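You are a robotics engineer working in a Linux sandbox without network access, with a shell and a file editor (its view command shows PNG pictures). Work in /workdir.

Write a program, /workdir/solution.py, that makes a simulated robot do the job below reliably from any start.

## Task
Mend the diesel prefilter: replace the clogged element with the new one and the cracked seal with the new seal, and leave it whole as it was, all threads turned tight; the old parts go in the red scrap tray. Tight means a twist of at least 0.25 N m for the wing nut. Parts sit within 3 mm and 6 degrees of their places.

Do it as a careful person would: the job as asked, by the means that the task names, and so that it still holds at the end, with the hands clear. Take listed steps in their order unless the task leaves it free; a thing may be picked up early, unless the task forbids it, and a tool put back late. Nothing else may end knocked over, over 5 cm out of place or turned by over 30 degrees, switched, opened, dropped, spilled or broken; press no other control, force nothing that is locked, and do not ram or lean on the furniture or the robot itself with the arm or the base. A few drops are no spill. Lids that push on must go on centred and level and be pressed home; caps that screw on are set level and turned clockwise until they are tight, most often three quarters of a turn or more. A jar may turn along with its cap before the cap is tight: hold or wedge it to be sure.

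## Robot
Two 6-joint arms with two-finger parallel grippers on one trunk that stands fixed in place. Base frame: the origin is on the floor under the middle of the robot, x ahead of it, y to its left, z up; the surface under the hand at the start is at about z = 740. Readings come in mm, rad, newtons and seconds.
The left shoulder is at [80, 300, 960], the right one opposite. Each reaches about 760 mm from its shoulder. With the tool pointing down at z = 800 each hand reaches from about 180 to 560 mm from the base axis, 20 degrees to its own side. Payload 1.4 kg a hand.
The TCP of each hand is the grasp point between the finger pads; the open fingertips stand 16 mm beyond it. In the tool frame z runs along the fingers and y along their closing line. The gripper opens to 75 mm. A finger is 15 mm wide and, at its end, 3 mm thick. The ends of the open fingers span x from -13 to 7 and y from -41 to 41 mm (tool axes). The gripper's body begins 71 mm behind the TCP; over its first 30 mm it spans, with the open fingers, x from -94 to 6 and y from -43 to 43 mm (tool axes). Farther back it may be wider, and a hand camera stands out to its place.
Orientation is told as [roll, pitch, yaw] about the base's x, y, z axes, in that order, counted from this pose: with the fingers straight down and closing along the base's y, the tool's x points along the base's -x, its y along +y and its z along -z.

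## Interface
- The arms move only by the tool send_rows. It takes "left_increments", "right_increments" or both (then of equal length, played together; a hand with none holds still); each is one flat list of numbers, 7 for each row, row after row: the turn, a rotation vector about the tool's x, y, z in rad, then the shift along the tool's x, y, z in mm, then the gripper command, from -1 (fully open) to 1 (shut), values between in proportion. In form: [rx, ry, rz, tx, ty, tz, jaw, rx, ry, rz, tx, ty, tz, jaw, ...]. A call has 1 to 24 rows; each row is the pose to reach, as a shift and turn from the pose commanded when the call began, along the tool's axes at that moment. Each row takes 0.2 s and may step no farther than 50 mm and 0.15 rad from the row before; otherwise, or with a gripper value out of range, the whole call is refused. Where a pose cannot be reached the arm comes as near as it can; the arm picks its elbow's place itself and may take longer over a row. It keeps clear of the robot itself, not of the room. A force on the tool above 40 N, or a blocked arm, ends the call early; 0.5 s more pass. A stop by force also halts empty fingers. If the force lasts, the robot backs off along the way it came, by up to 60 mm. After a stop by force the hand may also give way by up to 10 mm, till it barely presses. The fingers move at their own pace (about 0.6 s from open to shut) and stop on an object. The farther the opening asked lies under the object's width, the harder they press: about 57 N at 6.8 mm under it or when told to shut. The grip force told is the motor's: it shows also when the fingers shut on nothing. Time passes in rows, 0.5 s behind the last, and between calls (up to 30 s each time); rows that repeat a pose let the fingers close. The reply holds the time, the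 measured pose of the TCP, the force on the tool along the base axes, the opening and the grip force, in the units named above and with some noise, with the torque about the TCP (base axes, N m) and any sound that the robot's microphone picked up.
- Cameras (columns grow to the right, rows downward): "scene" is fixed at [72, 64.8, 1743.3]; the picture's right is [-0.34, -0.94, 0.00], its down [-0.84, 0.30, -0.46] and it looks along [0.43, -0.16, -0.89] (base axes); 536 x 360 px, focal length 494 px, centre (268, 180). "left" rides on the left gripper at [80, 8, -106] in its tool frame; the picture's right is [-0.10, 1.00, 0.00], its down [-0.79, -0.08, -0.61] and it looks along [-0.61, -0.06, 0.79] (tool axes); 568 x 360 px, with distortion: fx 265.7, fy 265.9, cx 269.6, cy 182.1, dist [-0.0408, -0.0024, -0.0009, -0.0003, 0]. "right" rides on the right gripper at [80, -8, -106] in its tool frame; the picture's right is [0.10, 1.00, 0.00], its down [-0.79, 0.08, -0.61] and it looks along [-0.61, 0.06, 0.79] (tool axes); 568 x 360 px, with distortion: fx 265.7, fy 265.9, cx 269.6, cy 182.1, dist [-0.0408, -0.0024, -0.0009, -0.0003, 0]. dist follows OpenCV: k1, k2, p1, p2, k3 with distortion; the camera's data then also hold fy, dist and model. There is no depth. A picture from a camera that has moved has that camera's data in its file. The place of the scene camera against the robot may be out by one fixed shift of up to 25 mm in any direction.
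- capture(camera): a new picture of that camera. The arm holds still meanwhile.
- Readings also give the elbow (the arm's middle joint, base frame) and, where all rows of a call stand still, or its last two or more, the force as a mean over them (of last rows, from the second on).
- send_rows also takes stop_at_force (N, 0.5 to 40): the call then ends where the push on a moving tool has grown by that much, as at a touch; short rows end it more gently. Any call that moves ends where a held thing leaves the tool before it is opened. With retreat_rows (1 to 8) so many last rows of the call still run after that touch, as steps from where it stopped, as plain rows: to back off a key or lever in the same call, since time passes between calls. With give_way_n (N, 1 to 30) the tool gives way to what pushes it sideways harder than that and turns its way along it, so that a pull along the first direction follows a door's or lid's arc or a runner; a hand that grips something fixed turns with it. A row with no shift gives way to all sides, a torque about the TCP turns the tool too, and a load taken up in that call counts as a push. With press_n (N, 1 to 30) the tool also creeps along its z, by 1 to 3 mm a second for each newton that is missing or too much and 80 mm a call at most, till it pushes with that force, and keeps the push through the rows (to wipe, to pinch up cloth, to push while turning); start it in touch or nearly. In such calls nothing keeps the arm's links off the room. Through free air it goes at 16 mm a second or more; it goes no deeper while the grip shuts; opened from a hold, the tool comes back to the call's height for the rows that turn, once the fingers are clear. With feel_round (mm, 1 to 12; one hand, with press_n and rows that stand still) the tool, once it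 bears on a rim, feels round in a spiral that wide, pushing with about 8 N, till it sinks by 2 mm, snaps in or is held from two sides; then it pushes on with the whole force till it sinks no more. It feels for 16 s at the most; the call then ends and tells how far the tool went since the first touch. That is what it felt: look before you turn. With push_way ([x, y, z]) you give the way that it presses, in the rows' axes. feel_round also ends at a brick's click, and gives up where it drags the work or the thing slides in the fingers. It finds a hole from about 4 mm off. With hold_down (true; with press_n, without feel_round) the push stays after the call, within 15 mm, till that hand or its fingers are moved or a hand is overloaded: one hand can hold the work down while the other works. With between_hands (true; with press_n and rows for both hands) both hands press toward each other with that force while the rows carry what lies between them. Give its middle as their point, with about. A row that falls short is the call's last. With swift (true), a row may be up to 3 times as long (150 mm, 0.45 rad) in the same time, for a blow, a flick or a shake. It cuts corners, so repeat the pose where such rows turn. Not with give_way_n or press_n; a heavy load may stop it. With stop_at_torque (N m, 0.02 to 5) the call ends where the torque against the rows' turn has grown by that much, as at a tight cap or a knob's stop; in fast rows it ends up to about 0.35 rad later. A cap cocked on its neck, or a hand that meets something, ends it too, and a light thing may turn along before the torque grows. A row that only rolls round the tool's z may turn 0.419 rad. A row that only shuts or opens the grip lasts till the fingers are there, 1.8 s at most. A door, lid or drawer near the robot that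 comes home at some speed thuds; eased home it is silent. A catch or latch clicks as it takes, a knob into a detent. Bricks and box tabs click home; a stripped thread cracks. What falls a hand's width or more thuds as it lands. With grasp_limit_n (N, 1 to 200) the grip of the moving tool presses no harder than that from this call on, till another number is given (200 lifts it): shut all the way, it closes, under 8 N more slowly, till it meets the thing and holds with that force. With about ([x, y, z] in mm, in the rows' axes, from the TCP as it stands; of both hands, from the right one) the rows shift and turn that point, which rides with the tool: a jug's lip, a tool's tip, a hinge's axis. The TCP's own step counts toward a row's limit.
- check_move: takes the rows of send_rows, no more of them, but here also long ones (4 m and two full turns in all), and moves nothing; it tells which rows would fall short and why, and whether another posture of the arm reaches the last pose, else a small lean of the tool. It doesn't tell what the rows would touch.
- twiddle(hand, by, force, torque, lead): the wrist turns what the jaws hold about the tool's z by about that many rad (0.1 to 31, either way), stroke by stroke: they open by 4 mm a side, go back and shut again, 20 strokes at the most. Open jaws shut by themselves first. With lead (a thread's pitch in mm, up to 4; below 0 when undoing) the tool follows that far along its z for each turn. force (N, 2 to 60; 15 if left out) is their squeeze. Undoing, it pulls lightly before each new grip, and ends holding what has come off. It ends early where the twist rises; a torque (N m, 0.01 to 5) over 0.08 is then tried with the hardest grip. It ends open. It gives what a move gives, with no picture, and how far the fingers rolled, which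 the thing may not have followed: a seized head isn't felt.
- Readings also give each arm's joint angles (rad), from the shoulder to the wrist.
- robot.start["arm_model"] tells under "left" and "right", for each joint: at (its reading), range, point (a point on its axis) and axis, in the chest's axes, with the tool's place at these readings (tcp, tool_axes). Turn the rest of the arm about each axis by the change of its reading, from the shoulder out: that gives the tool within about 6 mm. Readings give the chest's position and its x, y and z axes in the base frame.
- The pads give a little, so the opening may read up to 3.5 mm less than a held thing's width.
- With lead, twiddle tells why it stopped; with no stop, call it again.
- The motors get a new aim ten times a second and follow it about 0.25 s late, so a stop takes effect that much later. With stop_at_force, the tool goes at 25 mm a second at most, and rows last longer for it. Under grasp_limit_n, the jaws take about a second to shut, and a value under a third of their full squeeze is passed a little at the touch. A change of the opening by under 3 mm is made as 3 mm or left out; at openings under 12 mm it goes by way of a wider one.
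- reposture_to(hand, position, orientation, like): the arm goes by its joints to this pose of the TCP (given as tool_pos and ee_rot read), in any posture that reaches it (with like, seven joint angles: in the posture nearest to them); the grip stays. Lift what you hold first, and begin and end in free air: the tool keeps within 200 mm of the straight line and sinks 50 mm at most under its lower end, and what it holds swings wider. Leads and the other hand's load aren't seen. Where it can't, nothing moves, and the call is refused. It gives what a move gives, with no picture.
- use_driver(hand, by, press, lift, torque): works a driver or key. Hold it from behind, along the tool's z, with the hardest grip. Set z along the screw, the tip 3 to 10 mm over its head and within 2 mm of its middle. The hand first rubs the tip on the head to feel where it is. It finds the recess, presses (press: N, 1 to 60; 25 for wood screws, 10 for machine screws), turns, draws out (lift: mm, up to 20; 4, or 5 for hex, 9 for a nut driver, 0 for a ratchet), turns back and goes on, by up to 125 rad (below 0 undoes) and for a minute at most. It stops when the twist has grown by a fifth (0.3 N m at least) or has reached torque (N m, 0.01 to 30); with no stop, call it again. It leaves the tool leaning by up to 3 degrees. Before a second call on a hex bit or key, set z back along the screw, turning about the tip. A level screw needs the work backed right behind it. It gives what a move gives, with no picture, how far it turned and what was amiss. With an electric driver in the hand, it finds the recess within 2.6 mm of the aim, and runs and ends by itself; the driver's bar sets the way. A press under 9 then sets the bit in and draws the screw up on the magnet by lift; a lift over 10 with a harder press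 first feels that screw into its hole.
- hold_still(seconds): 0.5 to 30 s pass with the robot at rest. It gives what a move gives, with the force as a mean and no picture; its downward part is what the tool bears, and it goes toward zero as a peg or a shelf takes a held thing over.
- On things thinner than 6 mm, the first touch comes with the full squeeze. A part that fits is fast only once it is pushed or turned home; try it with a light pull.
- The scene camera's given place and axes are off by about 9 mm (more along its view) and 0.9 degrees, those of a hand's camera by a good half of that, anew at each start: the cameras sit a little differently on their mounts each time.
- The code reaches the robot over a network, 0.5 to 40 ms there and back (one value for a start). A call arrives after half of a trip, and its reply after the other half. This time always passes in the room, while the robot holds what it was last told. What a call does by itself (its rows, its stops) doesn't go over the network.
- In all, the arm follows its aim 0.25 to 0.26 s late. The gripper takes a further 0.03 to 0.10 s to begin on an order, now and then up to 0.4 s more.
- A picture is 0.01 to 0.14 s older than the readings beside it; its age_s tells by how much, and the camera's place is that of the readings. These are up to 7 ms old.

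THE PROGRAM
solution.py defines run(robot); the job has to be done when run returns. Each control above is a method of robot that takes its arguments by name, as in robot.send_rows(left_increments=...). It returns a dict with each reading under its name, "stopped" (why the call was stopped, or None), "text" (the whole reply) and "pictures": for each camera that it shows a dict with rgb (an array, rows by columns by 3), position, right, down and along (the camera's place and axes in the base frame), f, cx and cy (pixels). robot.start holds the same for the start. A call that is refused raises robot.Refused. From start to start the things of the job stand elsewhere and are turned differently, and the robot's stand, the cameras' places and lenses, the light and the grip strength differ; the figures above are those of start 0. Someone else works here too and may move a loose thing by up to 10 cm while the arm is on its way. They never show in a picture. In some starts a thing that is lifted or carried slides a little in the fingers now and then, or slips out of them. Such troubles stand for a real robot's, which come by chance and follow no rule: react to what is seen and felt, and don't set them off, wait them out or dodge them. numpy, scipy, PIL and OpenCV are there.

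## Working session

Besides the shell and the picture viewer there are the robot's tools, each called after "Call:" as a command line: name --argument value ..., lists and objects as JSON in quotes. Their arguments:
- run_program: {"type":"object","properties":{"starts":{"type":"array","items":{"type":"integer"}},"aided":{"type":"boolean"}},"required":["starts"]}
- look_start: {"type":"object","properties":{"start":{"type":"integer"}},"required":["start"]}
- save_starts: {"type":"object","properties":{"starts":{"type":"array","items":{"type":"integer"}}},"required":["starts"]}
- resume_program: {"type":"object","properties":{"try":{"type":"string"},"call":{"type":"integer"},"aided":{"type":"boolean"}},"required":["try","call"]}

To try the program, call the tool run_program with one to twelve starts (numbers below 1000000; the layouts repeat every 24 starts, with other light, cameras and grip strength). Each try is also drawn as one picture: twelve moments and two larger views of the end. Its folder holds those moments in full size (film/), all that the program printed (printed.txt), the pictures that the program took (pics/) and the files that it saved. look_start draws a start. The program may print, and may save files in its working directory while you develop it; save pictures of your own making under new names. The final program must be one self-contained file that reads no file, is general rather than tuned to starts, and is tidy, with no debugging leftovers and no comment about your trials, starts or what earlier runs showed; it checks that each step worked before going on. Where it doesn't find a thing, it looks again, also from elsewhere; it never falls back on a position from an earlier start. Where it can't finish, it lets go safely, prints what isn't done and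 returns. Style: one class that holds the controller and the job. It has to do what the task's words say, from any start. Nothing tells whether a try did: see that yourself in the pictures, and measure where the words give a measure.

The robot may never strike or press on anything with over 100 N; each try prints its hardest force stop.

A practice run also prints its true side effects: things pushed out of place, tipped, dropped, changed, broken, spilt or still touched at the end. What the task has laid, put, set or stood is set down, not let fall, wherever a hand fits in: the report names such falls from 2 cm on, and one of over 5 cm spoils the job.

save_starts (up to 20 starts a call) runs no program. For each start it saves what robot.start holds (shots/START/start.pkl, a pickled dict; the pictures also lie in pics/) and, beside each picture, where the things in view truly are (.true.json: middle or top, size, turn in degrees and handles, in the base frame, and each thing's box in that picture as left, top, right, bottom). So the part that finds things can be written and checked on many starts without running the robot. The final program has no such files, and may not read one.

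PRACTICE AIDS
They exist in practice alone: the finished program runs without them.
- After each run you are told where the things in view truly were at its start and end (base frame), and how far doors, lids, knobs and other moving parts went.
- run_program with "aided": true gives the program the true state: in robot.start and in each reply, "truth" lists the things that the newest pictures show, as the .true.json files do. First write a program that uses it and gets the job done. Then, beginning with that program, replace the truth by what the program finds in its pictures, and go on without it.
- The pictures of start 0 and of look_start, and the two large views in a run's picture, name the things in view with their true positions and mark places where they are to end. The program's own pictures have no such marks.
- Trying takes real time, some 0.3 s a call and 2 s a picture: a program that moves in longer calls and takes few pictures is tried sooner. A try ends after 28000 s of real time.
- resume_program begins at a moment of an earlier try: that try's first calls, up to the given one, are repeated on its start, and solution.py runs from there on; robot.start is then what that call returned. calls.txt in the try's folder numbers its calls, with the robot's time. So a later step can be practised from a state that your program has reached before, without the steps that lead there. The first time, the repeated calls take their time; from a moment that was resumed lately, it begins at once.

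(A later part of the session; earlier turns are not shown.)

Call:
run_program --starts '[166,167,168,169,170,173,174,175]' --aided true

```text
start 166: the program ran to its end; ended at 498 s after 264 calls; force stops 0; side effects: none; picture: runs/050_start166/film.png
truly, at the start (base frame, mm): new seal middle [299.0, -80.0, 755.0], turned -85.0 degrees; new element middle [386.0, -62.0, 770.0], turned 20.0 degrees; element collar middle [400.0, 50.0, 872.0], turned -90.0 degrees; filter bowl middle [400.0, 50.0, 842.0], turned -90.0 degrees; wing nut middle [400.0, 50.0, 899.0], turned -90.0 degrees; clogged element middle [400.0, 50.0, 833.0], turned -90.0 degrees; cracked seal middle [400.0, 50.0, 793.0], turned -90.0 degrees; scrap top [400.0, 320.0, 744.0], turned -90.0 degrees; red scrap tray middle [400.0, 320.0, 755.0], turned -90.0 degrees; seal rest middle [299.0, -80.0, 746.0], turned -85.0 degrees; leaflet middle [670.0, -60.0, 873.0], turned -81.0 degrees
truly, at the end (base frame, mm): new seal middle [299.0, -80.0, 755.0], turned -85.0 degrees; new element middle [223.0, 136.0, 770.0], turned 125.0 degrees; element collar middle [305.0, 166.0, 749.0], turned -64.0 degrees; filter bowl middle [248.0, 6.0, 781.0], turned -163.0 degrees; wing nut middle [249.0, 24.0, 752.0], turned 174.0 degrees; clogged element middle [400.0, 50.0, 833.0], turned -90.0 degrees; cracked seal middle [400.0, 50.0, 793.0], turned -90.0 degrees; scrap top [400.0, 320.0, 744.0], turned -90.0 degrees; seal rest middle [299.0, -80.0, 746.0], turned -85.0 degrees; red scrap tray middle [400.0, 320.0, 755.0], turned -90.0 degrees
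t=498 Setback: the nut was tipped out | Setback: the bowl was tipped out | Setback: the bowl or something near it has moved | Setback: the bowl or something near it has moved | Setback: the bowl or something near it has moved | Setback: the bowl or something near it has moved | Not done bowl | Setback: the collar was tipped out | Setback: the new element was tipped out

start 167: the program ran to its end; ended at 424 s after 244 calls; force stops 0; side effects: none; picture: runs/050_start167/film.png
truly, at the start (base frame, mm): new seal middle [434.0, -236.0, 755.0], turned -71.0 degrees; new element middle [529.0, -236.0, 770.0], turned 93.0 degrees; filter bowl middle [400.0, -50.0, 842.0], turned -90.0 degrees; wing nut middle [400.0, -50.0, 899.0], turned -90.0 degrees; clogged element middle [400.0, -50.0, 833.0], turned -90.0 degrees; cracked seal middle [400.0, -50.0, 793.0], turned -90.0 degrees; scrap top [400.0, 220.0, 744.0], turned -90.0 degrees; seal rest middle [434.0, -236.0, 746.0], turned -71.0 degrees; red scrap tray middle [400.0, 220.0, 755.0], turned -90.0 degrees; leaflet middle [697.0, -74.0, 873.0], turned -100.0 degrees
truly, at the end (base frame, mm): new seal middle [434.0, -236.0, 755.0], turned -71.0 degrees; new element middle [478.0, -350.0, 770.0], turned -90.0 degrees; element collar middle [322.0, -246.0, 749.0], turned -88.0 degrees; filter bowl middle [343.0, -414.0, 786.0], turned -87.0 degrees; wing nut middle [468.0, 4.0, 749.0], turned -32.0 degrees; clogged element middle [400.0, -50.0, 833.0], turned -90.0 degrees; cracked seal middle [400.0, -50.0, 793.0], turned -90.0 degrees; scrap top [400.0, 220.0, 744.0], turned -90.0 degrees; seal rest middle [434.0, -236.0, 746.0], turned -71.0 degrees; leaflet middle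 [697.0, -74.0, 873.0], turned -100.0 degrees; red scrap tray middle [400.0, 220.0, 755.0], turned -90.0 degrees
t=424 Setback: the nut was tipped out | Setback: the nut cannot be put down as it is held | Setback: the nut cannot be put down as it is held | Setback: the nut cannot be put down as it is held | Setback: the nut cannot be put down as it is held | Not done nut | Setback: something is in the hand's way | Setback: the bowl was tipped out | Setback: the collar was tipped out | Setback: the new element was

start 168: the program ran to its end; ended at 508 s after 301 calls; force stops 0; side effects: none; picture: runs/050_start168/film.png
truly, at the start (base frame, mm): new seal middle [472.0, -271.0, 755.0], turned -96.0 degrees; new element middle [381.0, -235.0, 770.0], turned 101.0 degrees; filter bowl middle [500.0, -150.0, 842.0], turned -90.0 degrees; wing nut middle [500.0, -150.0, 899.0], turned -90.0 degrees; clogged element middle [500.0, -150.0, 833.0], turned -90.0 degrees; cracked seal middle [500.0, -150.0, 793.0], turned -90.0 degrees; scrap top [500.0, 120.0, 744.0], turned -90.0 degrees; seal rest middle [472.0, -271.0, 746.0], turned -96.0 degrees; red scrap tray middle [500.0, 120.0, 755.0], turned -90.0 degrees; leaflet middle [735.0, -116.0, 873.0], turned -79.0 degrees
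truly, at the end (base frame, mm): new seal middle [472.0, -271.0, 755.0], turned -96.0 degrees; new element middle [339.0, -238.0, 770.0], turned 121.0 degrees; element collar middle [419.0, -345.0, 749.0], turned -106.0 degrees; filter bowl middle [313.0, 34.0, 786.0], turned -130.0 degrees; wing nut middle [284.0, -195.0, 749.0], turned -150.0 degrees; clogged element middle [500.0, -150.0, 833.0], turned -90.0 degrees; cracked seal middle [500.0, -150.0, 793.0], turned -90.0 degrees; scrap top [500.0, 120.0, 744.0], turned -90.0 degrees; seal rest middle [472.0, -271.0, 746.0], turned -96.0 degrees; red scrap tray middle [500.0, 120.0, 755.0], turned -90.0 degrees; leaflet middle [735.0, -116.0, 873.0], turned -79.0 degrees
t=508 Setback: the nut was tipped out | Setback: the nut cannot be put down as it is held | Setback: the nut cannot be put down as it is held | Setback: the nut cannot be put down as it is held | Setback: the nut cannot be put down as it is held | Not done nut | Setback: the nut has slipped out of the fingers | Setback: the bowl was tipped out | Setback: the collar was tipped out | Setback: the new elem

start 169: the program ran to its end; ended at 341 s after 198 calls; force stops 0; side effects: none; picture: runs/050_start169/film.png
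truly, at the start (base frame, mm): new seal middle [419.0, -300.0, 755.0], turned -125.0 degrees; new element middle [442.0, -158.0, 770.0], turned 75.0 degrees; filter bowl middle [400.0, -50.0, 842.0], turned -90.0 degrees; wing nut middle [400.0, -50.0, 899.0], turned -90.0 degrees; clogged element middle [400.0, -50.0, 833.0], turned -90.0 degrees; cracked seal middle [400.0, -50.0, 793.0], turned -90.0 degrees; scrap top [400.0, 220.0, 744.0], turned -90.0 degrees; seal rest middle [419.0, -300.0, 746.0], turned -125.0 degrees; red scrap tray middle [400.0, 220.0, 755.0], turned -90.0 degrees; leaflet middle [666.0, -55.0, 873.0], turned -91.0 degrees
truly, at the end (base frame, mm): new seal middle [419.0, -300.0, 755.0], turned -125.0 degrees; new element middle [417.0, -427.0, 770.0], turned -8.0 degrees; element collar middle [309.0, 107.0, 749.0], turned -50.0 degrees; filter bowl middle [280.0, -343.0, 786.0], turned -138.0 degrees; wing nut middle [366.0, -217.0, 752.0], turned -49.0 degrees; clogged element middle [400.0, -50.0, 833.0], turned -91.0 degrees; cracked seal middle [400.0, -50.0, 793.0], turned -90.0 degrees; scrap top [400.0, 220.0, 744.0], turned -90.0 degrees; seal rest middle [419.0, -300.0, 746.0], turned -125.0 degrees; red scrap tray middle [400.0, 220.0, 755.0], turned -90.0 degrees
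t=341 Setback: the nut was tipped out | Setback: the bowl was tipped out | Setback: the collar was tipped out | Setback: the new element was tipped out

start 170: the program ran to its end; ended at 504 s after 299 calls; force stops 0; side effects: none; picture: runs/050_start170/film.png
truly, at the start (base frame, mm): new seal middle [486.0, -179.0, 755.0], turned -99.0 degrees; new element middle [475.0, 150.0, 770.0], turned -39.0 degrees; filter bowl middle [450.0, 50.0, 842.0], turned -90.0 degrees; wing nut middle [450.0, 50.0, 899.0], turned -90.0 degrees; clogged element middle [450.0, 50.0, 833.0], turned -90.0 degrees; cracked seal middle [450.0, 50.0, 793.0], turned -90.0 degrees; scrap top [450.0, 320.0, 744.0], turned -90.0 degrees; red scrap tray middle [450.0, 320.0, 755.0], turned -90.0 degrees; seal rest middle [486.0, -179.0, 746.0], turned -99.0 degrees; leaflet middle [675.0, 84.0, 873.0], turned -102.0 degrees
truly, at the end (base frame, mm): new seal middle [486.0, -179.0, 755.0], turned -99.0 degrees; new element middle [303.0, 465.0, 770.0], turned -85.0 degrees; element collar middle [283.0, 118.0, 749.0], turned -167.0 degrees; filter bowl middle [270.0, -87.0, 786.0], turned -2.0 degrees; wing nut middle [302.0, 28.0, 752.0], turned -33.0 degrees; clogged element middle [450.0, 50.0, 833.0], turned -90.0 degrees; cracked seal middle [450.0, 50.0, 793.0], turned -90.0 degrees; scrap top [450.0, 320.0, 744.0], turned -90.0 degrees; red scrap tray middle [450.0, 320.0, 755.0], turned -90.0 degrees; seal rest middle [486.0, -179.0, 746.0], turned -99.0 degrees
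t=504 Setback: the nut was tipped out | Setback: the bowl was tipped out | Setback: the collar was tipped out | Setback: the new element was tipped out

start 173: the program ran to its end; ended at 482 s after 289 calls; force stops 0; side effects: none; picture: runs/050_start173/film.png
truly, at the start (base frame, mm): new seal middle [394.0, -293.0, 755.0], turned -56.0 degrees; new element middle [473.0, -279.0, 770.0], turned -89.0 degrees; element collar middle [450.0, -150.0, 872.0], turned -90.0 degrees; filter bowl middle [450.0, -150.0, 842.0], turned -90.0 degrees; wing nut middle [450.0, -150.0, 899.0], turned -90.0 degrees; clogged element middle [450.0, -150.0, 833.0], turned -90.0 degrees; cracked seal middle [450.0, -150.0, 793.0], turned -90.0 degrees; scrap top [450.0, 120.0, 744.0], turned -90.0 degrees; seal rest middle [394.0, -293.0, 746.0], turned -56.0 degrees; red scrap tray middle [450.0, 120.0, 755.0], turned -90.0 degrees; leaflet middle [647.0, -279.0, 873.0], turned -82.0 degrees
truly, at the end (base frame, mm): new seal middle [394.0, -293.0, 755.0], turned -56.0 degrees; new element middle [295.0, 65.0, 770.0], turned -59.0 degrees; element collar middle [282.0, -127.0, 749.0], turned 151.0 degrees; filter bowl middle [401.0, -457.0, 786.0], turned 6.0 degrees; wing nut middle [300.0, -38.0, 752.0], turned 166.0 degrees; clogged element middle [450.0, -150.0, 833.0], turned -90.0 degrees; cracked seal middle [450.0, -150.0, 793.0], turned -90.0 degrees; scrap top [450.0, 120.0, 744.0], turned -90.0 degrees; red scrap tray middle [450.0, 120.0, 755.0], turned -90.0 degrees; seal rest middle [394.0, -293.0, 746.0], turned -56.0 degrees
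t=482 Setback: the nut was tipped out | Setback: the bowl was tipped out | Setback: the collar was tipped out | Setback: the new element was tipped out

start 174: the program ran to its end; ended at 480 s after 291 calls; force stops 0; side effects: none; picture: runs/050_start174/film.png
truly, at the start (base frame, mm): new seal middle [303.0, -242.0, 755.0], turned -121.0 degrees; new element middle [426.0, -324.0, 770.0], turned 15.0 degrees; element collar middle [400.0, -150.0, 872.0], turned -90.0 degrees; filter bowl middle [400.0, -150.0, 842.0], turned -90.0 degrees; wing nut middle [400.0, -150.0, 899.0], turned -90.0 degrees; clogged element middle [400.0, -150.0, 833.0], turned -90.0 degrees; cracked seal middle [400.0, -150.0, 793.0], turned -90.0 degrees; scrap top [400.0, 120.0, 744.0], turned -90.0 degrees; seal rest middle [303.0, -242.0, 746.0], turned -121.0 degrees; red scrap tray middle [400.0, 120.0, 755.0], turned -90.0 degrees; leaflet middle [677.0, -70.0, 873.0], turned -93.0 degrees
truly, at the end (base frame, mm): new seal middle [303.0, -242.0, 755.0], turned -121.0 degrees; new element middle [466.0, -378.0, 770.0], turned 44.0 degrees; element collar middle [456.0, -465.0, 749.0], turned 27.0 degrees; filter bowl middle [320.0, -434.0, 786.0], turned -76.0 degrees; wing nut middle [281.0, -1.0, 752.0], turned 25.0 degrees; clogged element middle [400.0, -150.0, 833.0], turned -90.0 degrees; cracked seal middle [400.0, -150.0, 793.0], turned -90.0 degrees; scrap top [400.0, 120.0, 744.0], turned -90.0 degrees; seal rest middle [303.0, -242.0, 746.0], turned -121.0 degrees; leaflet middle [677.0, -70.0, 873.0], turned -93.0 degrees; red scrap tray middle [400.0, 120.0, 755.0], turned -90.0 degrees
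t=480 Setback: the nut was tipped out | Setback: the bowl was tipped out | Setback: the collar was tipped out | Setback: the new element was tipped out | Setback: the new element or something near it has moved | Setback: the new element or something near it has moved

start 175: the program ran to its end; ended at 495 s after 288 calls; force stops 0; side effects: none; picture: runs/050_start175/film.png
truly, at the start (base frame, mm): new seal middle [263.0, -232.0, 755.0], turned -75.0 degrees; new element middle [537.0, -311.0, 770.0], turned 70.0 degrees; element collar middle [450.0, -150.0, 872.0], turned -90.0 degrees; filter bowl middle [450.0, -150.0, 842.0], turned -90.0 degrees; wing nut middle [450.0, -150.0, 899.0], turned -90.0 degrees; clogged element middle [450.0, -150.0, 833.0], turned -90.0 degrees; cracked seal middle [450.0, -150.0, 793.0], turned -90.0 degrees; scrap top [450.0, 120.0, 744.0], turned -90.0 degrees; seal rest middle [263.0, -232.0, 746.0], turned -75.0 degrees; red scrap tray middle [450.0, 120.0, 755.0], turned -90.0 degrees; leaflet middle [721.0, -115.0, 873.0], turned -91.0 degrees
truly, at the end (base frame, mm): new seal middle [266.0, -230.0, 755.0], turned -76.0 degrees; new element middle [563.0, -311.0, 770.0], turned 141.0 degrees; element collar middle [338.0, -325.0, 749.0], turned 72.0 degrees; filter bowl middle [488.0, -320.0, 767.0], turned 167.0 degrees; clogged element middle [450.0, -150.0, 833.0], turned -90.0 degrees; cracked seal middle [450.0, -150.0, 793.0], turned -90.0 degrees; scrap top [450.0, 120.0, 744.0], turned -90.0 degrees; leaflet middle [721.0, -115.0, 873.0], turned -91.0 degrees; seal rest middle [266.0, -230.0, 746.0], turned -76.0 degrees; red scrap tray middle [450.0, 120.0, 755.0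], turned -90.0 degrees
t=495 Setback: the nut was tipped out | Setback: the bowl was tipped out | Setback: no hand can get at the bowl | Setback: no hand can get at the bowl | Setback: no hand can get at the bowl | Setback: no hand can get at the bowl | Not done bowl | Setback: the collar was tipped out | Setback: the new element was tipped out
```

```bash
cd /workdir && wc -l src/*.py && cat dev/mk
```

```text
    94 src/10_head.py
   138 src/20_shapes.py
   236 src/25_parts.py
    83 src/27_grips.py
   268 src/30_class.py
   279 src/40_vision.py
   243 src/45_find.py
   230 src/50_plan.py
   175 src/60_handle.py
   268 src/70_job.py
     4 src/90_run.py
  2018 total
#!/bin/bash
cd /workdir; cat src/[1-8]*.py dev/rec.py $(for f in "$@"; do echo dev/$f; done) > solution.py; python3 -m py_compile solution.py
```

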